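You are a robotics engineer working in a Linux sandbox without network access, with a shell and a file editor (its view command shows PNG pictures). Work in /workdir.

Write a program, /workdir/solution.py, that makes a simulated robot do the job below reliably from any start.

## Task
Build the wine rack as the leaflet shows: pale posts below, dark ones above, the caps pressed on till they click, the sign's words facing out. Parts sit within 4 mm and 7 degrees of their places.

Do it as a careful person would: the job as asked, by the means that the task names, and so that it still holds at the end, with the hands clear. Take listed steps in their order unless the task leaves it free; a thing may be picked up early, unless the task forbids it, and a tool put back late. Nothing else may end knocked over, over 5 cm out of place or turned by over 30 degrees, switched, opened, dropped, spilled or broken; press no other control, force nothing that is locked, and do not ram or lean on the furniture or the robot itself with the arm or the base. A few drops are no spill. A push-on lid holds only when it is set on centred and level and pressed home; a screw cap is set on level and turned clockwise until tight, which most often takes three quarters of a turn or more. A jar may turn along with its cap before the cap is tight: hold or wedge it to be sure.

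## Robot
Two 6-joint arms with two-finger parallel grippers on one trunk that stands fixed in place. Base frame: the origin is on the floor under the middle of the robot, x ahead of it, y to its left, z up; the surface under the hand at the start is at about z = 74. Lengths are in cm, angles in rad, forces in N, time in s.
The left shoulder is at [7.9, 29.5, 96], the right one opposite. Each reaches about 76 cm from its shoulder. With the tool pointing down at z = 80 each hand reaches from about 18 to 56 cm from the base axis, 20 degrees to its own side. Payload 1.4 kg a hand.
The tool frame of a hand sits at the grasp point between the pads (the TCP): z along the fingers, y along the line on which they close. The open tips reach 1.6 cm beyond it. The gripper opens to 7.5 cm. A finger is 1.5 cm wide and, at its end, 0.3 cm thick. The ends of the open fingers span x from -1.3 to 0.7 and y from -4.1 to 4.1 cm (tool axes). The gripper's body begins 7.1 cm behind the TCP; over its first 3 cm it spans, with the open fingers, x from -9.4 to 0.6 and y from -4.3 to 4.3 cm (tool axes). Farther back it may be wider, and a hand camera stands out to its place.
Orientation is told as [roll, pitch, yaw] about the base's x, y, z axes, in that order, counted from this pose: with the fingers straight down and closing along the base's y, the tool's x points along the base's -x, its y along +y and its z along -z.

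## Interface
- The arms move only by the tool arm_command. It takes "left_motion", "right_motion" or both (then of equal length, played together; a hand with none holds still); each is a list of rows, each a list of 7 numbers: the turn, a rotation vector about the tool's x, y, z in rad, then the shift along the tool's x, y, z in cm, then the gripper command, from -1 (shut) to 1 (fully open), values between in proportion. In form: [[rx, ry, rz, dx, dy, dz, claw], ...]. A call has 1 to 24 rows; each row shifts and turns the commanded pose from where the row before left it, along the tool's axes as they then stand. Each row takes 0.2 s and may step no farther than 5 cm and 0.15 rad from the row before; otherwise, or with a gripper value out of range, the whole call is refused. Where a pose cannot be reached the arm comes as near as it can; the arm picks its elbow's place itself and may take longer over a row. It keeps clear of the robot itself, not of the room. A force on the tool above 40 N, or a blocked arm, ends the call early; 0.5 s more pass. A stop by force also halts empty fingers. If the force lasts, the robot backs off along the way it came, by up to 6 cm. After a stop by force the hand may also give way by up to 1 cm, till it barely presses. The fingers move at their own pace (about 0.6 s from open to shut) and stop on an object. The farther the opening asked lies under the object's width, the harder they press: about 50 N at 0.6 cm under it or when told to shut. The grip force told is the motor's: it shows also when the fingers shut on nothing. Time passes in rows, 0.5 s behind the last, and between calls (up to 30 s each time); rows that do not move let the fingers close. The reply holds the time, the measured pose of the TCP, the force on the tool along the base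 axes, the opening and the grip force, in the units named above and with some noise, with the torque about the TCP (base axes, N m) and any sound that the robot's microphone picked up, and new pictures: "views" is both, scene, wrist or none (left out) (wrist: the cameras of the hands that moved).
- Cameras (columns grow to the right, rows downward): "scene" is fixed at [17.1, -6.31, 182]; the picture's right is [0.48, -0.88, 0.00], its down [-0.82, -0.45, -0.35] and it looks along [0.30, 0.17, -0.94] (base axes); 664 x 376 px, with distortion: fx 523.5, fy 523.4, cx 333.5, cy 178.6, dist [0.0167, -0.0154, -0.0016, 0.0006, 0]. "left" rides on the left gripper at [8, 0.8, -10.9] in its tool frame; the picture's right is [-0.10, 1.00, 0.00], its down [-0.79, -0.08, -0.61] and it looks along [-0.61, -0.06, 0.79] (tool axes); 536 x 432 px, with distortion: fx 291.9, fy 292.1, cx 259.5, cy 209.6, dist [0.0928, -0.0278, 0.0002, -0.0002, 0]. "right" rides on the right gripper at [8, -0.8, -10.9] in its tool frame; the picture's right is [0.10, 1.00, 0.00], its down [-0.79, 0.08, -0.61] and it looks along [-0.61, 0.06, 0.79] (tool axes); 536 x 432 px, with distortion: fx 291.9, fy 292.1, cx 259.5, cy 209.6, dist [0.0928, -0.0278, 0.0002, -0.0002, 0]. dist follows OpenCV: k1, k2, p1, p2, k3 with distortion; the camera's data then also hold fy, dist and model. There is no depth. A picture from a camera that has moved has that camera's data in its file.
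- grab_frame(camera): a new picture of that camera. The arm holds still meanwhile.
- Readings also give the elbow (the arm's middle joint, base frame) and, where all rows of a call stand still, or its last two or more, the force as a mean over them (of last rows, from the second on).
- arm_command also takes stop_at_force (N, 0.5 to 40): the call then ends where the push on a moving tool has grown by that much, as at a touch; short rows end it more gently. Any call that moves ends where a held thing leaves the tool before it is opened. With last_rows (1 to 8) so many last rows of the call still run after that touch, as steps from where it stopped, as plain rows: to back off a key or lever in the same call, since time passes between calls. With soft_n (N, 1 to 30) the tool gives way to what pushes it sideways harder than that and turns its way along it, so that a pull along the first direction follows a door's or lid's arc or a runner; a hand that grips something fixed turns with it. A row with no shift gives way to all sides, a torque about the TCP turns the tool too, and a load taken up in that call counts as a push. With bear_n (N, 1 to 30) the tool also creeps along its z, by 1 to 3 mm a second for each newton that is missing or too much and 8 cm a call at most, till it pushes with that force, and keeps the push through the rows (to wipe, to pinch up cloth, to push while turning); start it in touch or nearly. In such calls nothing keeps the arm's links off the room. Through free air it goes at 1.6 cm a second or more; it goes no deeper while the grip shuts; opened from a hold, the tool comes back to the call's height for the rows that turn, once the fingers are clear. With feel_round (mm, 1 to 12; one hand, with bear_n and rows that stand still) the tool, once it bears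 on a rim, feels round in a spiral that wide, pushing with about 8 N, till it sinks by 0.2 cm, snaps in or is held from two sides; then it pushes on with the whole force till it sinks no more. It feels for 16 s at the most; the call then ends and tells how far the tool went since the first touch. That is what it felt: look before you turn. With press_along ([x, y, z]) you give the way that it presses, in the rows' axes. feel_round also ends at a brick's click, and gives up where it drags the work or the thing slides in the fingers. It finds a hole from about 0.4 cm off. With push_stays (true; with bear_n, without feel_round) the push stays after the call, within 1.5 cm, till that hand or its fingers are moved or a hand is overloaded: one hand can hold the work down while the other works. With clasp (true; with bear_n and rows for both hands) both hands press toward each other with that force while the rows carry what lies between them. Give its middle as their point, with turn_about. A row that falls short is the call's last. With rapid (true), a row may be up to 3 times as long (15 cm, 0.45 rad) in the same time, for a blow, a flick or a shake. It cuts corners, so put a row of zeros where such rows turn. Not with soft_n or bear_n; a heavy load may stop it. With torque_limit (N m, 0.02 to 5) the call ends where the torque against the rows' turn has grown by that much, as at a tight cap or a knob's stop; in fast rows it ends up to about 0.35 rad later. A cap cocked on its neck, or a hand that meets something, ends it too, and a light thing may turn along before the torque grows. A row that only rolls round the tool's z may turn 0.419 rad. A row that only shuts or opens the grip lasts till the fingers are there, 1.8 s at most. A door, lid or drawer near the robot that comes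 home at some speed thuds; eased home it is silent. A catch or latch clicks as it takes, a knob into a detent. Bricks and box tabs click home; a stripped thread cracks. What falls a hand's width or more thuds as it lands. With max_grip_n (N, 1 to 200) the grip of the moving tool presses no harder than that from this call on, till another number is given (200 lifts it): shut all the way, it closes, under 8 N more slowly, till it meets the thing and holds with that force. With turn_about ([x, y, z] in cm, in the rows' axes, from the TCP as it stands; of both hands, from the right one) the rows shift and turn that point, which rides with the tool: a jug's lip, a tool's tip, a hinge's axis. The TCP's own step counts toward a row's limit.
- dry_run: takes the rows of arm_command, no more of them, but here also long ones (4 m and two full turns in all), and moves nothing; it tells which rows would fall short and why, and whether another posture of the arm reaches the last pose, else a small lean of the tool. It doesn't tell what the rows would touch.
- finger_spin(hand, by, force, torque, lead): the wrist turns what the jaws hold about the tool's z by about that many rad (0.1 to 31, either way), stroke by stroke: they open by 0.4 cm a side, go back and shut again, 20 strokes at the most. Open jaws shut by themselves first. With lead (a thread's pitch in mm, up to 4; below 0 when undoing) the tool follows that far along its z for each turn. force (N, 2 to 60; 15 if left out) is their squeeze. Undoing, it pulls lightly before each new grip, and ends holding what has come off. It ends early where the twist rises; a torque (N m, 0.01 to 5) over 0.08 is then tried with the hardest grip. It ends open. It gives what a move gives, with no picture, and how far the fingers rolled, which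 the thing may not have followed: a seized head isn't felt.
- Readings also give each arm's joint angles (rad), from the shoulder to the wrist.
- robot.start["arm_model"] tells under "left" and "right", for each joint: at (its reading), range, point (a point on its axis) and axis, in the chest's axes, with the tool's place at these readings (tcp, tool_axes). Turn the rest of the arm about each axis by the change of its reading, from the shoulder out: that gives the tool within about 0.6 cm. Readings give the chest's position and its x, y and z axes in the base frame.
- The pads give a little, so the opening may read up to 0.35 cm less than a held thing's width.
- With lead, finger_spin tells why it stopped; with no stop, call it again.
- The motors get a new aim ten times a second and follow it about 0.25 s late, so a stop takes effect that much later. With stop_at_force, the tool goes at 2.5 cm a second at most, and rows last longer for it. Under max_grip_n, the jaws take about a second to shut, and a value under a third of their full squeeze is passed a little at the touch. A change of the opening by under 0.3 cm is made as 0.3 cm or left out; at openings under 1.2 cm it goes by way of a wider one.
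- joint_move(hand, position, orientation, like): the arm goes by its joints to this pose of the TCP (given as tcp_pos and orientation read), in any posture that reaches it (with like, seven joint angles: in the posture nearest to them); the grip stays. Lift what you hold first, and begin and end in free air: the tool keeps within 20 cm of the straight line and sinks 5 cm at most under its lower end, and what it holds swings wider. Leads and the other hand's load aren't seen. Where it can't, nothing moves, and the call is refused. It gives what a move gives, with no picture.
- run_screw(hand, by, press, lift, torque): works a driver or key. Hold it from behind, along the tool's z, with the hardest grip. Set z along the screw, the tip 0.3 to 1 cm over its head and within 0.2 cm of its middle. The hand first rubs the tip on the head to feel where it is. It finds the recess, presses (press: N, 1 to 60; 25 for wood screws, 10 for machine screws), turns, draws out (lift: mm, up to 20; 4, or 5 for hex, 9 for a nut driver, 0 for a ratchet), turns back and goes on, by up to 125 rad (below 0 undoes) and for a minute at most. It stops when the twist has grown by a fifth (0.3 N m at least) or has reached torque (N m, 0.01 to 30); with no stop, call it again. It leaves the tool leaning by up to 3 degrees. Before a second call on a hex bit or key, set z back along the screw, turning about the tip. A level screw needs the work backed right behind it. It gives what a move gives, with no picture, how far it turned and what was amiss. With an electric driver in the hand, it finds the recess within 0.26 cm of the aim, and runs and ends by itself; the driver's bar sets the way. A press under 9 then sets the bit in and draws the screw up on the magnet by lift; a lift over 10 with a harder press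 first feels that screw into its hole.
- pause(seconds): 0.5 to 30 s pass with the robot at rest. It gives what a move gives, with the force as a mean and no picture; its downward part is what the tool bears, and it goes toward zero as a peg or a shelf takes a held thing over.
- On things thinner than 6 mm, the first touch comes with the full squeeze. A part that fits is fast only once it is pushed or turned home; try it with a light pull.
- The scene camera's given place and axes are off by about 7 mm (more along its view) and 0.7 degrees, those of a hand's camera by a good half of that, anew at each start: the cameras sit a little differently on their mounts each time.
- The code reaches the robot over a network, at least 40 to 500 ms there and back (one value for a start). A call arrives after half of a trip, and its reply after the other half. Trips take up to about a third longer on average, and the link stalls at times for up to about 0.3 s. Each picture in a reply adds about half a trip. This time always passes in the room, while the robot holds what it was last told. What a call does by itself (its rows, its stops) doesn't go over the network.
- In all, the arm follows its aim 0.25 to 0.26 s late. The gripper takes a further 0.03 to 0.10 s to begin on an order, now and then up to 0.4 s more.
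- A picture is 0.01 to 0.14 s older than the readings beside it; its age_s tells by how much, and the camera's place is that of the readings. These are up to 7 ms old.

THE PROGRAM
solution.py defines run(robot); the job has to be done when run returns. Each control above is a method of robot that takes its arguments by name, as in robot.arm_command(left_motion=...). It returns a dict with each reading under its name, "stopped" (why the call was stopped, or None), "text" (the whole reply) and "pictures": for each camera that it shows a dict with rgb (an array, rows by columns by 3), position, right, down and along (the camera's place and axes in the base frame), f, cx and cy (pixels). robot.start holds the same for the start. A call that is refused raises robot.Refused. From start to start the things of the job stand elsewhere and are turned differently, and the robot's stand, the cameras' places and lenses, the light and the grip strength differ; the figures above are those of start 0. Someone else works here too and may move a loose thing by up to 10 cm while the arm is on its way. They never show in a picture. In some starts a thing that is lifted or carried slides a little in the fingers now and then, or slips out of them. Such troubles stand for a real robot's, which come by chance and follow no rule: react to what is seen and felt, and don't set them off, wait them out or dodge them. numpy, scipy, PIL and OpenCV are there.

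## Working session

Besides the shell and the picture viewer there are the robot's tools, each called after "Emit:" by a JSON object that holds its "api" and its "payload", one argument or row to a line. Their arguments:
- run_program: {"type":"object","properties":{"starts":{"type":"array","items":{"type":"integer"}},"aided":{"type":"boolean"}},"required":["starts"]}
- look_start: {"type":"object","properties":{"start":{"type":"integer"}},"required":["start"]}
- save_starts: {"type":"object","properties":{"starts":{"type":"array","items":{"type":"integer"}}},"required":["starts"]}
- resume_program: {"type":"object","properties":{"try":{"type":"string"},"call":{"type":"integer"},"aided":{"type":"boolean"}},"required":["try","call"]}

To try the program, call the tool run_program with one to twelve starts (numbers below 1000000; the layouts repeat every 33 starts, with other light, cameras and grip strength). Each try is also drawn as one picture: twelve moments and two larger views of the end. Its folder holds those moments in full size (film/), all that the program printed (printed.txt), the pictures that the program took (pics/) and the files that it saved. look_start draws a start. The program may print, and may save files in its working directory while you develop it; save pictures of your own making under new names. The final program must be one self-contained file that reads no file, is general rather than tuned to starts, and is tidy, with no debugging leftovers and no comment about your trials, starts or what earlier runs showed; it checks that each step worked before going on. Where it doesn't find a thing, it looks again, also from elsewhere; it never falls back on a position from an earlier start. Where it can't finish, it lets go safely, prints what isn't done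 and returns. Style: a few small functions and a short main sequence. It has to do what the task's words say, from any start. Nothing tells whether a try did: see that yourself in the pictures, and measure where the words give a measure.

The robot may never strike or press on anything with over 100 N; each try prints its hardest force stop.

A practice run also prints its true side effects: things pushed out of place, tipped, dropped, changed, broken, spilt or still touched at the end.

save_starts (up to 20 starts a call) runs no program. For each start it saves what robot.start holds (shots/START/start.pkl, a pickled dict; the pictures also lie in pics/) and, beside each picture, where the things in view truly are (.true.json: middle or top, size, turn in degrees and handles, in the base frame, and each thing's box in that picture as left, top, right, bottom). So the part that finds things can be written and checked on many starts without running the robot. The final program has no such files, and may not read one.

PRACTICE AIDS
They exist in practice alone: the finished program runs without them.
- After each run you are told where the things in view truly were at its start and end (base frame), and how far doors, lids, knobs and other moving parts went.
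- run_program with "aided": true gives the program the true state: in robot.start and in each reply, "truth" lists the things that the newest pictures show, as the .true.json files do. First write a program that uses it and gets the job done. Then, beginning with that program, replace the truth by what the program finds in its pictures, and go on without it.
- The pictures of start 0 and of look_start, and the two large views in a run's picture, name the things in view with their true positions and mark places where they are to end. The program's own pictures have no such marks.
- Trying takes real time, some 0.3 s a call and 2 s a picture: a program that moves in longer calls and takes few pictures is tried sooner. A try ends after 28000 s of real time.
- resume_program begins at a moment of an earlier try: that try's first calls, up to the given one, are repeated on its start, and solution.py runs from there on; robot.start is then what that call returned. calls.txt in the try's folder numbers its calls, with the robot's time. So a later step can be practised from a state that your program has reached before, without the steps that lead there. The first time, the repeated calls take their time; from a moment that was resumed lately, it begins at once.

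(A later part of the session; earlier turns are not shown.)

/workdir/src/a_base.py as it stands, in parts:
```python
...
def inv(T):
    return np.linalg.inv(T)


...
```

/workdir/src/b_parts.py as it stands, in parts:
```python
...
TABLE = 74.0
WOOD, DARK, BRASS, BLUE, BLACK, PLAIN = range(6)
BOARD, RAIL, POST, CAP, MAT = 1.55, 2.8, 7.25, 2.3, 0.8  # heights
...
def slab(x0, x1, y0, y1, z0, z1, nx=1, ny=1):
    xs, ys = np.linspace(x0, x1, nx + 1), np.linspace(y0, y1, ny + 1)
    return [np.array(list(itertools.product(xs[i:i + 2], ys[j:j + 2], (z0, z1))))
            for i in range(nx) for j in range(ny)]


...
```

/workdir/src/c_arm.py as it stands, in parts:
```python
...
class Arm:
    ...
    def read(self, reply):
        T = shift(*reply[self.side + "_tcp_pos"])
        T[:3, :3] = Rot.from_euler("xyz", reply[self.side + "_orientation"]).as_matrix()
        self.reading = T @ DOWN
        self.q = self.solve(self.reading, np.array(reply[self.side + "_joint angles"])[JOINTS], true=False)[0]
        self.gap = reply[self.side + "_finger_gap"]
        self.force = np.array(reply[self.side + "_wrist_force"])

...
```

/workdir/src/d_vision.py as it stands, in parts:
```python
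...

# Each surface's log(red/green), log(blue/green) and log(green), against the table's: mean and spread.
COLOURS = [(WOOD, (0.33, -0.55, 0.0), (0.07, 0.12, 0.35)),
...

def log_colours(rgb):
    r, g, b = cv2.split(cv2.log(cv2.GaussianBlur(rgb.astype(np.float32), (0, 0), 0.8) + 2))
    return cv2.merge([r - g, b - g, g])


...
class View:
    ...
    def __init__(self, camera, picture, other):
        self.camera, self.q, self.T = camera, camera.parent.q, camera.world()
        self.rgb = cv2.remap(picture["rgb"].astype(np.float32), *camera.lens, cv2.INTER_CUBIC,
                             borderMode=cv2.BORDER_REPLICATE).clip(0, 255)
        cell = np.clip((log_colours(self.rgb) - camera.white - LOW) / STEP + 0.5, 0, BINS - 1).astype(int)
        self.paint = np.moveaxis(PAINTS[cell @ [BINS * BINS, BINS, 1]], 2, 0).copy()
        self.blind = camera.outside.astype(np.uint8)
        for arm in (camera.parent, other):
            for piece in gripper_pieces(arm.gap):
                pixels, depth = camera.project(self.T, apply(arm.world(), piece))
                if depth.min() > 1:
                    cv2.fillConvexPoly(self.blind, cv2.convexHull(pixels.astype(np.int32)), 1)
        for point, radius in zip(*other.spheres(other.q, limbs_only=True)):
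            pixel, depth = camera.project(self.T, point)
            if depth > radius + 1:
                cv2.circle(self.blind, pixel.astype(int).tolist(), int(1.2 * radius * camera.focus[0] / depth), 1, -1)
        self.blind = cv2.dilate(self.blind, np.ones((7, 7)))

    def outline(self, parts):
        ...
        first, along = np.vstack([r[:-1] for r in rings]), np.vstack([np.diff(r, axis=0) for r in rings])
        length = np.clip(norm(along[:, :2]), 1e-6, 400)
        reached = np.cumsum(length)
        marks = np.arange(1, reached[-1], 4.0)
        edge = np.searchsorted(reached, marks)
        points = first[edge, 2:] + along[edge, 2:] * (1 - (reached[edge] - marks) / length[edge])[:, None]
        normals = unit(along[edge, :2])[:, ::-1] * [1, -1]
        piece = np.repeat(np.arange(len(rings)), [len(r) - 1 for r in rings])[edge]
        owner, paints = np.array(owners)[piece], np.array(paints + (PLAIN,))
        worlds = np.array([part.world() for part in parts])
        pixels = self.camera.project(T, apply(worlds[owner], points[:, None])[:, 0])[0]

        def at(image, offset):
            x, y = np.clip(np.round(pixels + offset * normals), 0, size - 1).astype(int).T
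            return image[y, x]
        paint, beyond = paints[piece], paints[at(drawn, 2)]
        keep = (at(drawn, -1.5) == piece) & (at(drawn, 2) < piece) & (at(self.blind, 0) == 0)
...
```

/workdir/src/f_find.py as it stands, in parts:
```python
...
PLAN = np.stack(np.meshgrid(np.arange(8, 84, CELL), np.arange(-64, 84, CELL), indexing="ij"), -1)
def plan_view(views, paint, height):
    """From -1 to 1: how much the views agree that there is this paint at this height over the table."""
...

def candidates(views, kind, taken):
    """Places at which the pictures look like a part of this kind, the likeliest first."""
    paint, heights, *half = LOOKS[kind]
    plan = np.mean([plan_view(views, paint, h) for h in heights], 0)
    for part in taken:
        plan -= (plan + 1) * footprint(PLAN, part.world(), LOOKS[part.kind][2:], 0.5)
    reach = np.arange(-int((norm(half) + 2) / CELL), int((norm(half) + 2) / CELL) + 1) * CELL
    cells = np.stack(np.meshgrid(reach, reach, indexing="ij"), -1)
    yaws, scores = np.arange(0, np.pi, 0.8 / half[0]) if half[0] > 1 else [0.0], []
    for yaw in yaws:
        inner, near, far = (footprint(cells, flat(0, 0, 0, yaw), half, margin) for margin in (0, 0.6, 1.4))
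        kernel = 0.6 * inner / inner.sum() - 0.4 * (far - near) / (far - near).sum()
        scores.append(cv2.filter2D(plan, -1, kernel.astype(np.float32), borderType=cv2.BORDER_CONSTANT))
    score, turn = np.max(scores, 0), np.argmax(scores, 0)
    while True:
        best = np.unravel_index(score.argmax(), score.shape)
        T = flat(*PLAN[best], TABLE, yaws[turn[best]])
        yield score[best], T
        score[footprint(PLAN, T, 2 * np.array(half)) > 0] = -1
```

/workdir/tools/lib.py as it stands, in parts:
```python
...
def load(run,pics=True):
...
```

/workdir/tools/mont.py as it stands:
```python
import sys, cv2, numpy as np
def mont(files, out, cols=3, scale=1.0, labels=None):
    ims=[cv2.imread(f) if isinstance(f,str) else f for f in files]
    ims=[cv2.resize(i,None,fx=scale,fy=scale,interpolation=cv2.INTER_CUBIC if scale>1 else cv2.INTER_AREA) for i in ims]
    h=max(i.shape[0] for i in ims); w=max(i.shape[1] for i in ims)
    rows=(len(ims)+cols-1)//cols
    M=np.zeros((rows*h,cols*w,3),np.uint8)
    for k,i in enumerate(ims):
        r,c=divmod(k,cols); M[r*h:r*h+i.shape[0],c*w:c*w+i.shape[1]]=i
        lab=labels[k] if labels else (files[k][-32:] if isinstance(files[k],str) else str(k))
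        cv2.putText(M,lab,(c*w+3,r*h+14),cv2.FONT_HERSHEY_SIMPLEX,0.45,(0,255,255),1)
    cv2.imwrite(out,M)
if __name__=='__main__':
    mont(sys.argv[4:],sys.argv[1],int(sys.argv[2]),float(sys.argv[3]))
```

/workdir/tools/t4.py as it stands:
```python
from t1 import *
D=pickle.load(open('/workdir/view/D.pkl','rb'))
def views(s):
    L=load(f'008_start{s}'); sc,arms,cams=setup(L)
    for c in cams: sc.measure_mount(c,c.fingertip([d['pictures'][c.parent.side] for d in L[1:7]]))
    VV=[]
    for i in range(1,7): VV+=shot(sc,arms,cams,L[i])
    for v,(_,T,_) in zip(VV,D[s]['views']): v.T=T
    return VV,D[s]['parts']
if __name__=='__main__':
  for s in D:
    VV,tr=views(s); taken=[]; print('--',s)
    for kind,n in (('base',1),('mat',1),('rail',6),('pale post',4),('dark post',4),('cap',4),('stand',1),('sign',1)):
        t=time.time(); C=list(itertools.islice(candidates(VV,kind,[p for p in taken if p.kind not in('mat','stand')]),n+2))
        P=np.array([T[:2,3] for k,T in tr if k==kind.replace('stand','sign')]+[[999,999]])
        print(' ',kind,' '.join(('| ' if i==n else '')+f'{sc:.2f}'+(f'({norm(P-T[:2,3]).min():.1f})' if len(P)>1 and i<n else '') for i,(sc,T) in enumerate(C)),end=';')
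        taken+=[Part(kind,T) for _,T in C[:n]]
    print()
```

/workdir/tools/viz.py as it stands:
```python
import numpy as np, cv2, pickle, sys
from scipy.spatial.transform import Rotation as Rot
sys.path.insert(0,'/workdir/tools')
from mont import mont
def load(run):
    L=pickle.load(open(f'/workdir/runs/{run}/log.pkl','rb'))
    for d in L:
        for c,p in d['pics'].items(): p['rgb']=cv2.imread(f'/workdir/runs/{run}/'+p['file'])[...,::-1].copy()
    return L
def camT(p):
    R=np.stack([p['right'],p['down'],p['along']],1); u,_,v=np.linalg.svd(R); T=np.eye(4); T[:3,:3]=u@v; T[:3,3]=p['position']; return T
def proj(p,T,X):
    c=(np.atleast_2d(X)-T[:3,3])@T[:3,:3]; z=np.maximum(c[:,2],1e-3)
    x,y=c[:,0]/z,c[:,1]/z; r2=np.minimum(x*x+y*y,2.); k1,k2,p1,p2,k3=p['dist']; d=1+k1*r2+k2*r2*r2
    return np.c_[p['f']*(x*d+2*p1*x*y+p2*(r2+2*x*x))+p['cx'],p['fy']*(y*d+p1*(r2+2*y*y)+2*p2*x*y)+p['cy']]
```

View /workdir/view/a.png

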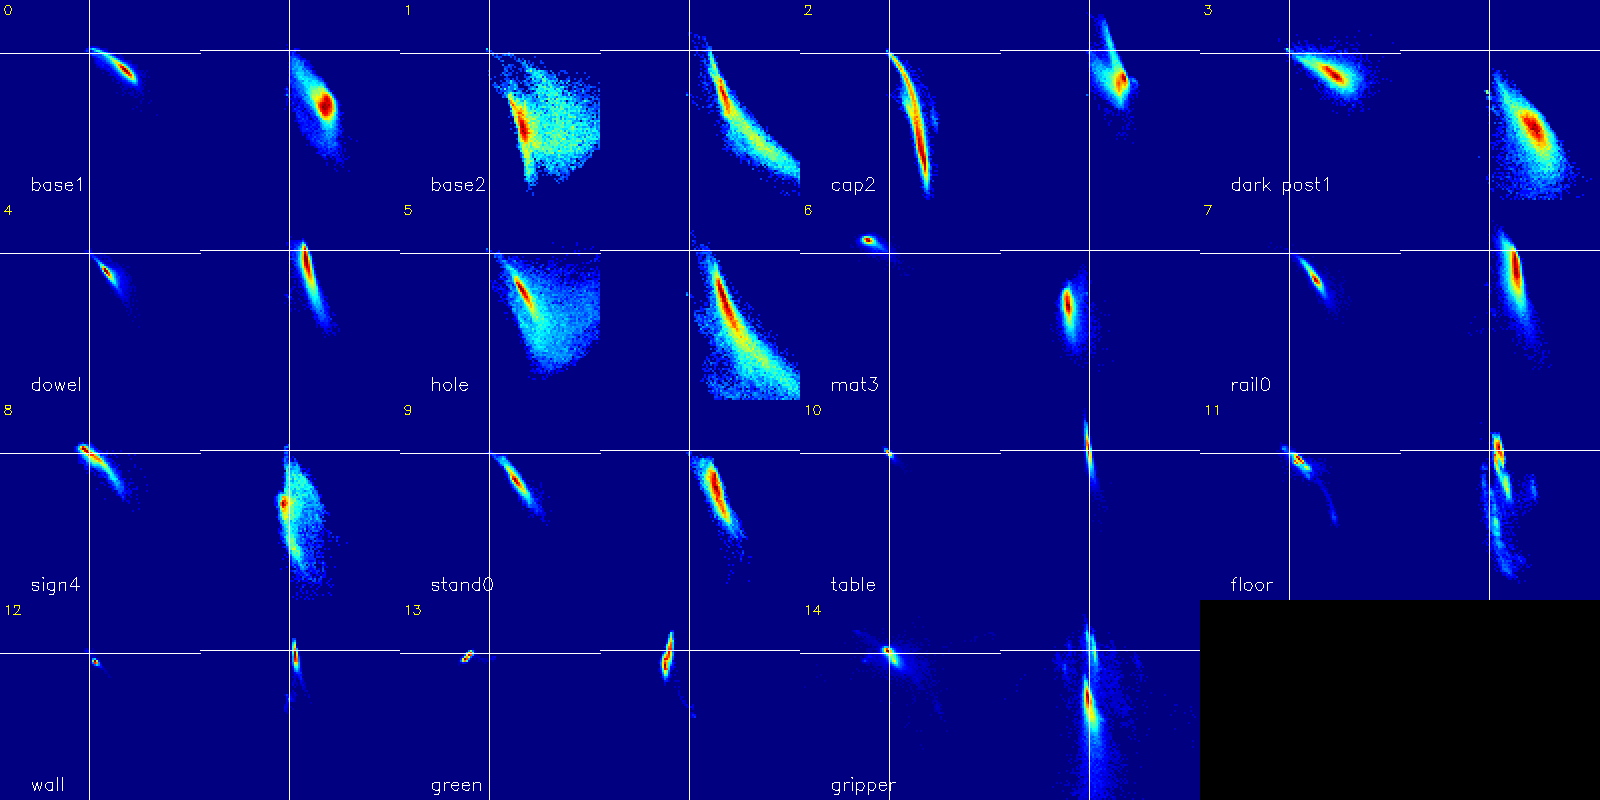

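```bash
cd /workdir && cat > tools/t6.py <<'E'
import sys; sys.path.insert(0,'/workdir/tools')
from lib import *
S=pickle.load(open('/workdir/view/S.pkl','rb'))
def fit(x):
    m=np.median(x,0); C=np.cov(x.T)
    for _ in range(30):
        d=((x-m)@np.linalg.inv(C)*(x-m)).sum(1); w=7/(4+d); m=w@x/w.sum(); C=((x-m).T*w)@(x-m)/len(x)
    sa=C[0,2]/C[2,2]; sb=C[0,1]/C[0,0]
    return m,np.sqrt([C[0,0]-sa*C[0,2],C[1,1]-sb*C[0,1],C[2,2]]),np.array([sa,sb])
sel=dict(S); sel['cap2']=S['cap2'][S['cap2'][:,1]<-.65]; sel['sign4']=S['sign4'][(S['sign4'][:,0]<.05)&(S['sign4'][:,2]<-.7)]; sel['hole']=S['hole'][S['hole'][:,2]<-1.5]
sel['floor']=S['floor'][S['floor'][:,2]>-.8]; sel['base2']=S['base2'][S['base2'][:,1]<-.8]
for n,x in sel.items(): print(n,*fit(x))
E
python3 tools/t6.py
```

```text
base1 [ 0.31 -0.24 -1.08] [0.05 0.03 0.2 ] [-0.16 -1.28]
base2 [ 0.47 -1.2  -1.37] [0.06 0.21 0.5 ] [-0.35 -0.17]
cap2 [ 0.28 -1.31 -0.59] [0.03 0.17 0.21] [-0.07 -6.55]
dark post1 [ 0.4  -0.31 -1.61] [0.07 0.07 0.31] [-0.2  -0.81]
dowel [ 0.16 -0.28 -0.31] [0.02 0.03 0.23] [-0.1  -1.78]
hole [ 0.58 -1.   -2.12] [0.12 0.3  0.4 ] [-0.3 -0.2]
mat3 [-0.18  0.19 -1.12] [0.02 0.02 0.18] [-0.05 -0.51]
rail0 [ 0.24 -0.38 -0.43] [0.03 0.04 0.27] [-0.06 -2.21]
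sign4 [-0.02  0.03 -1.2 ] [0.03 0.04 0.26] [-0.05 -1.22]
stand0 [ 0.25 -0.42 -0.82] [0.03 0.04 0.27] [-0.15 -2.19]
table [-0.    0.    0.02] [0.01 0.01 0.16] [-0.06 -1.35]
floor [ 0.09 -0.1  -0.1 ] [0.02 0.04 0.22] [-0.07 -1.22]
wall [ 0.06 -0.13 -0.11] [0.01 0.01 0.1 ] [-0.05 -1.01]
green [-0.19 -0.05 -0.14] [0.01 0.02 0.17] [0.1  1.55]
gripper [ 0.01  0.01 -1.06] [0.03 0.04 0.37] [-0.02 -1.36]
```

```bash
cd /workdir && python3 - <<'E'
p='/workdir/src/b_parts.py'; s=open(p).read()
s=s.replace("WOOD, DARK, BRASS, BLUE, BLACK, PLAIN = range(6)","WOOD, DARK, BRASS, BLUE, BLACK, GREY, OTHER = range(7)")
open(p,'w').write(s)
p='/workdir/src/d_vision.py'; s=open(p).read()
old=s[s.index("# Each surface's"):s.index("def log_colours")]
new='''# A colour is log(red/green), log(blue/green) and log(green), against the table's. For each surface:
# its paint, mean and spread, and how the first number goes with the third and the second with the first.
COLOURS = [(WOOD, (0.24, -0.38, -0.45), (0.04, 0.055, 0.35), (-0.08, -2.2)),
           (WOOD, (0.16, -0.28, -0.30), (0.03, 0.045, 0.30), (-0.10, -1.8)),
           (DARK, (0.31, -0.24, -1.10), (0.07, 0.045, 0.30), (-0.16, -1.2)),
           (DARK, (0.40, -0.31, -1.60), (0.10, 0.100, 0.40), (-0.20, -0.8)),
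           (DARK, (0.58, -0.80, -2.20), (0.17, 0.350, 0.40), (-0.30, -0.2)),
           (BRASS, (0.28, -1.20, -0.60), (0.05, 0.250, 0.35), (-0.07, -5.0)),
           (BRASS, (0.42, -1.20, -1.20), (0.08, 0.300, 0.50), (-0.35, -0.2)),
           (BLUE, (-0.18, 0.19, -1.12), (0.04, 0.040, 0.30), (-0.05, -0.5)),
           (BLACK, (0.00, 0.00, -1.30), (0.04, 0.060, 0.35), (-0.05, -1.2)),
           (GREY, (0.00, 0.00, 0.00), (0.02, 0.025, 0.27), (-0.06, -1.3)),
           (OTHER, (0.09, -0.10, -0.10), (0.03, 0.045, 0.28), (-0.07, -1.2)),
           (OTHER, (0.06, -0.13, -0.10), (0.02, 0.025, 0.25), (-0.05, -1.0)),
           (OTHER, (-0.19, -0.05, -0.15), (0.03, 0.040, 0.30), (0.10, 1.5))]
LOW, STEP, BINS = np.array([-0.4, -2.2, -3.0]), np.array([0.015, 0.025, 0.15]), np.array([94, 104, 27])


def colour_table():
    """The chance of each paint for every colour."""
    cells = LOW + STEP * np.indices(BINS).reshape(3, -1).T
    table = np.zeros((7, len(cells)), np.float32)
    for paint, mean, spread, slopes in COLOURS:
        off = cells - mean
        off[:, :2] -= off[:, [2, 0]] * slopes
        table[paint] += (1 + ((off / spread) ** 2).sum(1) / 4) ** -3.5 / np.prod(spread)
    return table / table.sum(0)


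PAINTS = colour_table()


'''
s=s.replace(old,new)
s=s.replace("self.paint = np.moveaxis(PAINTS[cell @ [BINS * BINS, BINS, 1]], 2, 0).copy()","self.paint = PAINTS.take(cell @ [BINS[1] * BINS[2], BINS[2], 1], 1).astype(np.float16)")
s=s.replace(".astype(np.float16)","")
s=s.replace("(PLAIN,)","(GREY,)")
open(p,'w').write(s)
p='/workdir/src/f_find.py'; s=open(p).read()
s=s.replace('''def candidates(views, kind, taken):''','''def table_edges(views):
    """The table's front edge (x) and its right and left edges (y)."""
    other = plan_view(views, OTHER, 0) - plan_view(views, GREY, 0)
    xs, ys = PLAN[:, 0, 0], PLAN[0, :, 1]
    front = xs[np.cumsum(other[:, np.abs(ys - 10) < 45].mean(1) + 0.1)[xs < 35].argmax()]
    across = np.cumsum(other[(xs > front + 3) & (xs < front + 35)].mean(0))
    return front, ys[across[ys < -30].argmax()], ys[np.where(ys > 40, across, np.inf).argmin()]


def candidates(views, kind, taken, edges):''')
s=s.replace('''    score, turn = np.max(scores, 0), np.argmax(scores, 0)
''','''    score, turn = np.max(scores, 0), np.argmax(scores, 0)
    score[(PLAN[..., 0] < edges[0]) | (PLAN[..., 1] < edges[1]) | (PLAN[..., 1] > edges[2])] = -1
''')
open(p,'w').write(s)
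p='/workdir/tools/t4.py'; s=open(p).read()
s=s.replace("print('--',s)","E=table_edges(VV); print('--',s,np.round(E,1))").replace("('mat','stand')]),","('mat','stand')],E),")
open(p,'w').write(s)
E
cd tools; python3 t2.py; python3 t4.py | sed 's/0\././g'
```

```text
-- 0 [ 21.2 -42.8  67.6]
  base .90(.3) | .02 -.07;  mat .56 | -.07 -.10;  rail .82(.1) .81(.5) .81(.6) .73(.4) .67(.8) .60(.5) | .23 .21;  pale post .74(.3) .67(.1) .67(.2) .65(.1) | .52 .46;  dark post .68(.1) .65(.2) .52(.1) .38(.5) | .37 .32;  cap .89 .87 .85 .83 | .21 .13;  stand .53(.2) | .29 .26;  sign .49(.4) | .46 .33;
-- 2 [ 17.6 -42.8  67.6]
  base .87(.2) | .01 -.07;  mat .55 | -.06 -.10;  rail .84(.6) .80(.5) .80(.5) .79(.2) .72(.5) .68(.7) | .25 .20;  pale post .71(.2) .65(.2) .63(.2) .62(.2) | .43 .43;  dark post .64(.5) .62(.2) .60(.5) .58(.5) | .31 .30;  cap .91 .89 .85 .78 | .17 .09;  stand .37(.1) | .26 .11;  sign .43(.1) | .17 .17;
-- 3 [ 26.  -53.2  57.6]
  base .87(.3) | .04 -.09;  mat .56 | -.09 -.10;  rail .87(.3) .84(.3) .74(.2) .68(.3) .63(.5) .59(.9) | .31 .23;  pale post .75(.1) .73(.1) .68(.0) .68(.2) | .51 .50;  dark post .68(.3) .60(.5) .52(.5) .35(12.9) | .33 .29;  cap .93(8.7) .91(.1) .89(26.6) .82(25.5) | .04 -.08;  stand .61(.1) | .29 .26;  sign .41(.1) | .06 .05;
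-- 4 [ 16.8 -42.8  67.6]
  base .83(.3) | -.04 -.08;  mat .55 | -.06 -.08;  rail .80(.6) .80(.6) .80(.4) .76(.3) .68(.4) .68(.4) | .20 .20;  pale post .72(.1) .63(.2) .62(.2) .62(.4) | .43 .37;  dark post .68(.1) .65(.3) .59(.2) .49(.3) | .26 .23;  cap .87(12.2) .87(.2) .84(.3) .84(14.5) | .19 .14;  stand .43(.3) | .25 .16;  sign .40(.2) | .15 .14;
-- 7 [ 26.  -57.6  52.8]
  base .89(.3) | .05 -.06;  mat .44 | -.07 -.10;  rail .85(.1) .83(.1) .80(.5) .76(.3) .67(.3) .57(.6) | .26 .24;  pale post .72(.0) .72(.0) .67(.0) .66(.0) | .54 .52;  dark post .68(.9) .62(.4) .61(.0) .45(1.3) | .40 .37;  cap .92 .91 .82 .80 | .21 .14;  stand .56(.5) | .33 .33;  sign .38(17.6) | .29 .29;
-- 12 [ 16.8 -52.8  57.6]
  base .79(.3) | -.02 -.07;  mat .58 | -.08 -.10;  rail .86(.5) .82(.4) .77(.2) .70(.2) .64(.4) .59(.7) | .29 .17;  pale post .73(.3) .72(.1) .72(.2) .66(.1) | .61 .58;  dark post .68(.3) .67(.4) .64(.5) .52(.2) | .38 .34;  cap .90 .80 .73 .70 | .21 .11;  stand .56(.2) | .25 .17;  sign .48(.2) | .22 .20;
-- 13 [ 16.8 -42.8  67.6]
  base .84(.3) | -.01 -.06;  mat .55 | -.06 -.07;  rail .82(1.1) .82(.2) .75(.3) .67(.5) .64(.8) .58(.8) | .28 .18;  pale post .73(.2) .65(.2) .64(.1) .62(.1) | .54 .48;  dark post .62(.4) .62(.5) .61(.1) .61(.4) | .28 .27;  cap .91(15.2) .90(.5) .79(16.3) .71(.2) | .19 .15;  stand .52(.3) | .27 .20;  sign .52(.3) | .26 .20;
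-- 15 [ 21.2 -47.6  62.4]
  base .86(.1) | .03 -.07;  mat .56 | -.09 -.10;  rail .84(.5) .84(.2) .82(.5) .69(.8) .65(.2) .63(.7) | .28 .22;  pale post .73(.0) .72(.1) .68(.1) .65(.1) | .54 .44;  dark post .68(.3) .66(.5) .56(.3) .47(.5) | .35 .35;  cap .90 .86 .85 .75 | .20 .15;  stand .55(.2) | .25 .16;  sign .39(.6) | .35 .24;
-- 23 [ 26.  -53.2  57.6]
  base .88(.5) | .03 -.07;  mat .57 | -.09 -.10;  rail .84(.3) .83(.2) .80(.4) .75(.2) .64(.7) .59(.6) | .26 .25;  pale post .69(.3) .69(.1) .68(.1) .67(.1) | .58 .57;  dark post .72(.4) .52(.0) .52(.2) .49(1.6) | .39 .36;  cap .88 .87 .86 .82 | .11 .06;  stand .52(.3) | .39 .35;  sign .42(.6) | .09 .09;
-- 29 [ 21.2 -47.6  62.8]
  base .87(.1) | .03 -.07;  mat .53 | -.09 -.10;  rail .85(.4) .82(.1) .79(.1) .72(.3) .70(.4) .62(.4) | .22 .22;  pale post .75(.2) .69(.2) .63(.2) .61(.2) | .42 .36;  dark post .70(.2) .68(.2) .65(.2) .44(.2) | .36 .33;  cap .87 .86 .81 .41 | .14 .10;  stand .39(.5) | .28 .16;  sign .53(.1) | .41 .35;
-- 30 [ 21.2 -57.6  52.8]
  base .82(.1) | .02 -.07;  mat .54 | -.09 -.10;  rail .85(.3) .81(.4) .79(.6) .73(.3) .64(.3) .62(.2) | .25 .22;  pale post .73(.2) .70(.2) .69(.2) .67(.2) | .53 .51;  dark post .68(.2) .64(.2) .56(.2) .45(.2) | .35 .33;  cap .90(32.1) .88(39.3) .80(.2) .50(8.6) | .20 .19;  stand .57(.2) | .37 .22;  sign .48(58.6) | .37 .33;
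-- 32 [ 17.2 -42.8  67.6]
  base .86(.2) | .02 -.08;  mat .55 | -.09 -.10;  rail .83(.1) .81(.6) .80(.8) .78(.4) .77(.6) .64(.2) | .24 .19;  pale post .72(.0) .67(.1) .66(.2) .66(.1) | .43 .33;  dark post .66(.3) .64(.4) .59(.3) .57(.1) | .30 .26;  cap .86(28.0) .82(28.3) .81(.1) .75(15.5) | .19 .09;  stand .48(.1) | .26 .22;  sign .41(1.9) | .21 .20;
```

```bash
cd /workdir && python3 - <<'E'
import sys; sys.path.insert(0,'/workdir/tools')
from lib import *
from viz import camT,proj
ims=[]
for s in (3,15,2,12):
    p=load(f'008_start{s}')[8]['pictures']['scene']; im=np.clip(p['rgb'][...,::-1]*1.8,0,255).astype(np.uint8); im=cv2.resize(im,None,fx=1.3,fy=1.3); T=camT(p)
    B=slab(-10,11,-38,38,84.5,89.5)[0]
    for i in range(8):
        for j in range(i):
            if (B[i]!=B[j]).sum()==1:
                P=np.linspace(B[i],B[j],30); P=P[((P-T[:3,3])@T[:3,2])>10]
                if len(P)>1: cv2.polylines(im,[(proj(p,T,P)*1.3).astype(np.int32)],False,(0,255,0),1)
    ims.append(im)
mont(ims,'view/a.png',2,1)
E
```

```text
(no output)
```

View /workdir/view/a.png

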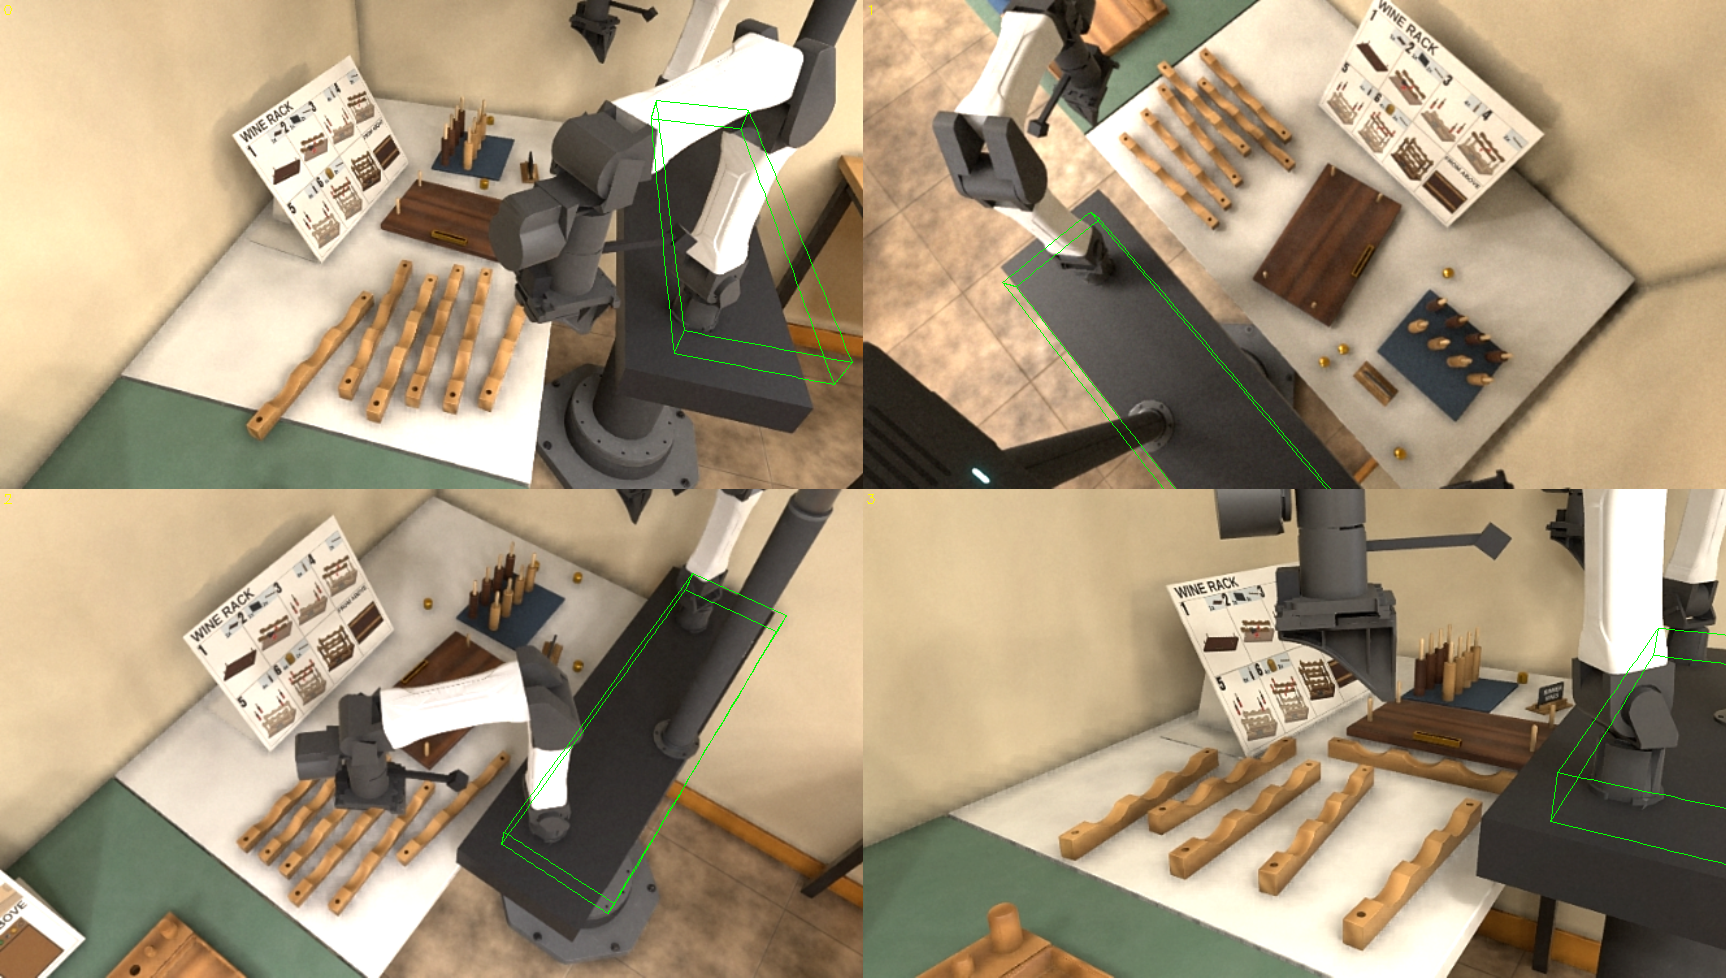

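```bash
cd /workdir && ls -la . src dev tools && cat src/a_base.py src/b_parts.py
```

```text
.:
total 56
drwxr-xr-x 10 agent agent  4096 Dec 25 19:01 .
drwxr-xr-x 22 root  root   4096 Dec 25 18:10 ..
drwxr-xr-x  2 agent agent  4096 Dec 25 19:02 dev
drwxr-xr-x  2 agent agent  4096 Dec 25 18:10 pics
drwxr-xr-x 20 agent agent  4096 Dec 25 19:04 runs
drwxr-xr-x 35 agent agent  4096 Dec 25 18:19 shots
-rw-r--r--  1 agent agent 10093 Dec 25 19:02 solution.py
drwxr-xr-x  2 agent agent  4096 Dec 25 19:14 src
drwxr-xr-x  3 agent agent  4096 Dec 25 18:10 start0
drwxr-xr-x  2 agent agent  4096 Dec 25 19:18 tools
drwxr-xr-x  2 agent agent  4096 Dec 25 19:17 view

dev:
total 16
drwxr-xr-x  2 agent agent 4096 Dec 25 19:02 .
drwxr-xr-x 10 agent agent 4096 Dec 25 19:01 ..
-rw-r--r--  1 agent agent 1605 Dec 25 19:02 survey.py
-rw-r--r--  1 agent agent 1008 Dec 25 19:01 wrap.py

src:
total 52
drwxr-xr-x  2 agent agent  4096 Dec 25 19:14 .
drwxr-xr-x 10 agent agent  4096 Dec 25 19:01 ..
-rw-r--r--  1 agent agent  1669 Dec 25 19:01 a_base.py
-rw-r--r--  1 agent agent  4655 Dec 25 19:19 b_parts.py
-rw-r--r--  1 agent agent  7521 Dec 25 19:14 c_arm.py
-rw-r--r--  1 agent agent 10976 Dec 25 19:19 d_vision.py
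-rw-r--r--  1 agent agent  5719 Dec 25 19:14 e_scene.py
-rw-r--r--  1 agent agent  3245 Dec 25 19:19 f_find.py

tools:
total 104
drwxr-xr-x  2 agent agent 4096 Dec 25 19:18 .
drwxr-xr-x 10 agent agent 4096 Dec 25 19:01 ..
-rw-r--r--  1 agent agent  512 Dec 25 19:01 build.py
-rw-r--r--  1 agent agent 3290 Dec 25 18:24 explib.py
-rw-r--r--  1 agent agent 2038 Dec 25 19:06 feas.py
-rw-r--r--  1 agent agent  445 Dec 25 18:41 fr.py
-rw-r--r--  1 agent agent  514 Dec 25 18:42 fr2.py
-rw-r--r--  1 agent agent 2913 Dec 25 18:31 geo0.py
-rw-r--r--  1 agent agent 1616 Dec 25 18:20 kin.py
-rw-r--r--  1 agent agent 1547 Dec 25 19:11 lib.py
-rw-r--r--  1 agent agent  431 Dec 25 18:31 m1.py
-rw-r--r--  1 agent agent 2197 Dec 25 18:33 m2.py
-rw-r--r--  1 agent agent  762 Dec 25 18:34 m3.py
-rw-r--r--  1 agent agent 2184 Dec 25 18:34 m4.py
-rw-r--r--  1 agent agent 7070 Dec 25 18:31 meas.py
-rw-r--r--  1 agent agent  815 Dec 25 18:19 mont.py
-rw-r--r--  1 agent agent 1021 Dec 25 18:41 plot.py
-rw-r--r--  1 agent agent  883 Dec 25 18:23 reach.py
-rw-r--r--  1 agent agent 1590 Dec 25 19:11 t1.py
-rw-r--r--  1 agent agent 1754 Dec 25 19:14 t2.py
-rw-r--r--  1 agent agent 1026 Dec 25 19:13 t3.py
-rw-r--r--  1 agent agent 1049 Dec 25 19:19 t4.py
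-rw-r--r--  1 agent agent 3343 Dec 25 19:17 t5.py
-rw-r--r--  1 agent agent  712 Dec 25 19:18 t6.py
-rw-r--r--  1 agent agent  803 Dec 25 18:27 viz.py
import itertools

import cv2
import numpy as np
from scipy import ndimage
from scipy.spatial.transform import Rotation as Rot


class Trouble(Exception):
    """A step did not work out."""


# ---------------------------------------------------------------- rigid poses (4x4, cm)

DOWN = np.diag([-1.0, 1.0, -1.0, 1.0])


def pose(p=(0, 0, 0), turn=(0, 0, 0)):
    T = np.eye(4)
    T[:3, :3] = cv2.Rodrigues(np.array(turn, float))[0]
    T[:3, 3] = p
    return T


def shift(x=0.0, y=0.0, z=0.0):
    return pose((x, y, z))


def flat(x, y, z, yaw=0.0):
    return pose((x, y, z), (0, 0, yaw))


def pointing(p, yaw, lean):
    """The tool at p, its fingers down and swung forward by lean toward yaw."""
    return flat(*p, yaw) @ pose(turn=(0, -lean, 0)) @ DOWN


def inv(T):
    return np.linalg.inv(T)


def apply(T, points):
    return np.asarray(points, float) @ np.swapaxes(T[..., :3, :3], -1, -2) + (
        T[..., None, :3, 3] if T.ndim > 2 else T[:3, 3])


def twist(T):
    """The shift and the rotation vector of a pose, or of several."""
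    return np.concatenate([T[..., :3, 3], Rot.from_matrix(T[..., :3, :3]).as_rotvec()], -1)


def skew(v):
    return np.array([[0, -v[2], v[1]], [v[2], 0, -v[0]], [-v[1], v[0], 0]])


def adjoint(T):
    """Turns a small motion in a frame's own axes into one in the base frame."""
    R = T[:3, :3]
    return np.block([[R, skew(T[:3, 3]) @ R], [np.zeros((3, 3)), R]])


def heading(T):
    return np.arctan2(T[1, 0], T[0, 0])


def wrap(angle):
    return (angle + np.pi) % (2 * np.pi) - np.pi


def norm(v):
    return np.linalg.norm(v, axis=-1)


def unit(v):
    return v / np.maximum(norm(v), 1e-9)[..., None]
# ---------------------------------------------------------------- the kit

TABLE = 74.0
WOOD, DARK, BRASS, BLUE, BLACK, GREY, OTHER = range(7)
BOARD, RAIL, POST, CAP, MAT = 1.55, 2.8, 7.25, 2.3, 0.8  # heights
DOWEL = 4.4  # a dowel's free length
ROWS, SPAN, SLOT = (-4.8, 7.2), 14.0, -8.6  # the dowels and the sign's slot on the base
LANDS = (-4.2, 4.2)  # where a rail has its full height between the scallops


def slab(x0, x1, y0, y1, z0, z1, nx=1, ny=1):
    xs, ys = np.linspace(x0, x1, nx + 1), np.linspace(y0, y1, ny + 1)
    return [np.array(list(itertools.product(xs[i:i + 2], ys[j:j + 2], (z0, z1))))
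            for i in range(nx) for j in range(ny)]


def lathe(profile, x=0.0, y=0.0):
    a = np.arange(20) * np.pi / 10
    return [np.vstack([np.c_[x + r * np.cos(a), y + r * np.sin(a), 0 * a + z] for r, z in profile])]


def painted(pieces, paint, behind=0.0):
    """Convex pieces with their colour, and how much farther back than they lie they are drawn."""
    return [(points, paint, behind) for points in pieces]


def dowel(x, y, z):
    top = z + DOWEL
    return painted(lathe([(0.4, z), (0.4, z + RAIL)], x, y)
                   + lathe([(0.4, z + RAIL), (0.4, top - 0.3), (0.25, top)], x, y), WOOD)


def base_pieces():
    pieces = painted(slab(-16, 16, -9.85, 9.85, 0, BOARD, 6, 4), DARK, 100)
    for x, y in itertools.product((-SPAN, SPAN), ROWS):
        pieces += dowel(x, y, BOARD)
    for s in (-1, 1):
        pieces += painted(slab(-3.95, 3.95, SLOT + 0.36 * s, SLOT + 0.65 * s, BOARD, BOARD + 1, 3)
                          + slab(3.65 * s, 3.95 * s, SLOT - 0.36, SLOT + 0.36, BOARD, BOARD + 1), BRASS)
    return pieces + painted(slab(-3.65, 3.65, SLOT - 0.36, SLOT + 0.36, BOARD + 1, BOARD + 1, 3), DARK, -1.5)


def rail_pieces():
    u, radius = np.linspace(-2.97, 2.97, 7), 3.98
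    xs = np.r_[-15.6, -12.4, u - 8.4, u, u + 8.4, 12.4, 15.6]
    hs = np.r_[RAIL, RAIL, np.tile(RAIL - 1.33 + radius - np.sqrt(radius ** 2 - u ** 2), 3), RAIL, RAIL]
    body = [np.array([(xs[k], y, z) for k in (i, i + 1) for y in (-1.1, 1.1) for z in (0, hs[k])])
            for i in range(len(xs) - 1)]
    return painted(body, WOOD) + painted(lathe([(0.46, RAIL)], -SPAN) + lathe([(0.46, RAIL)], SPAN), DARK, -0.3)


def post_pieces(paint):
    body = sum((lathe([(1.1, POST * i / 3), (1.1, POST * (i + 1) / 3)]) for i in range(3)), [])
    return painted(body, paint) + dowel(0, 0, POST)


class Shape:
    def __init__(self, pieces):
        points, paints, behind = zip(*pieces)
        self.points, self.paints, self.behind = np.vstack(points), np.array(paints), np.array(behind)
        self.ends = np.cumsum([0] + [len(p) for p in points])
        self.middles = np.array([p.mean(0) for p in points])
        self.level = np.array([np.ptp(p[:, 2]) == 0 for p in points])


SHAPES = {kind: Shape(pieces) for kind, pieces in {
    "base": base_pieces(),
    "rail": rail_pieces(),
    "pale post": post_pieces(WOOD),
    "dark post": post_pieces(DARK),
    "cap": painted(lathe([(1.1, 0)] + [(1.1 * np.cos(a), 1.75 + 0.55 * np.sin(a)) for a in (0, 0.5, 1, 1.5)]), BRASS),
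    "sign": painted(slab(-3.5, 3.5, -0.3, 0.3, 0, 1.05, 3) + slab(-3.5, 3.5, -0.3, 0.3, 1.05, 4.2, 3), BLACK),
    "stand": painted(slab(-4.5, 4.5, -2.05, 2.05, 0, 0.4, 2), WOOD, 50)
    + painted(slab(-3.75, 3.75, -0.9, -0.5, 0.4, 1.45, 3) + slab(-3.75, 3.75, 0.5, 0.9, 0.4, 1.45, 3), WOOD),
    "mat": painted(slab(-10.4, 10.4, -9, 9, 0, MAT, 4, 3), BLUE, 100),
}.items()}


class Frame:
    """A pose that is being estimated, given in the frame of its parent (none: the robot's base)."""

    def __init__(self, T, parent=None):
        self.T, self.parent = T, parent

    def world(self):
        return self.T if self.parent is None else self.parent.world() @ self.T

    def slopes(self):
        return adjoint(self.world())

    def state(self):
        return self.T

    def restore(self, T, step):
        self.T = T @ pose(step[:3], step[3:])


class Part(Frame):
    def __init__(self, kind, T):
        super().__init__(T)
        self.kind, self.shape = kind, SHAPES[kind]
        self.under = []  # the parts that are set on it

    def covered(self):
        """Which of its pieces lie inside or right under the parts that are set on it."""
        hidden = np.zeros(len(self.shape.paints), bool)
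        for other in self.under:
            x, y, z = apply(inv(other.world()) @ self.world(), self.shape.middles).T
            low, high = other.shape.points.min(0), other.shape.points.max(0)
            hidden |= (low[0] < x) & (x < high[0]) & (np.abs(y) < 0.5) & (-0.2 < z) & (z < min(high[2], RAIL) - 0.2)
        return hidden
```

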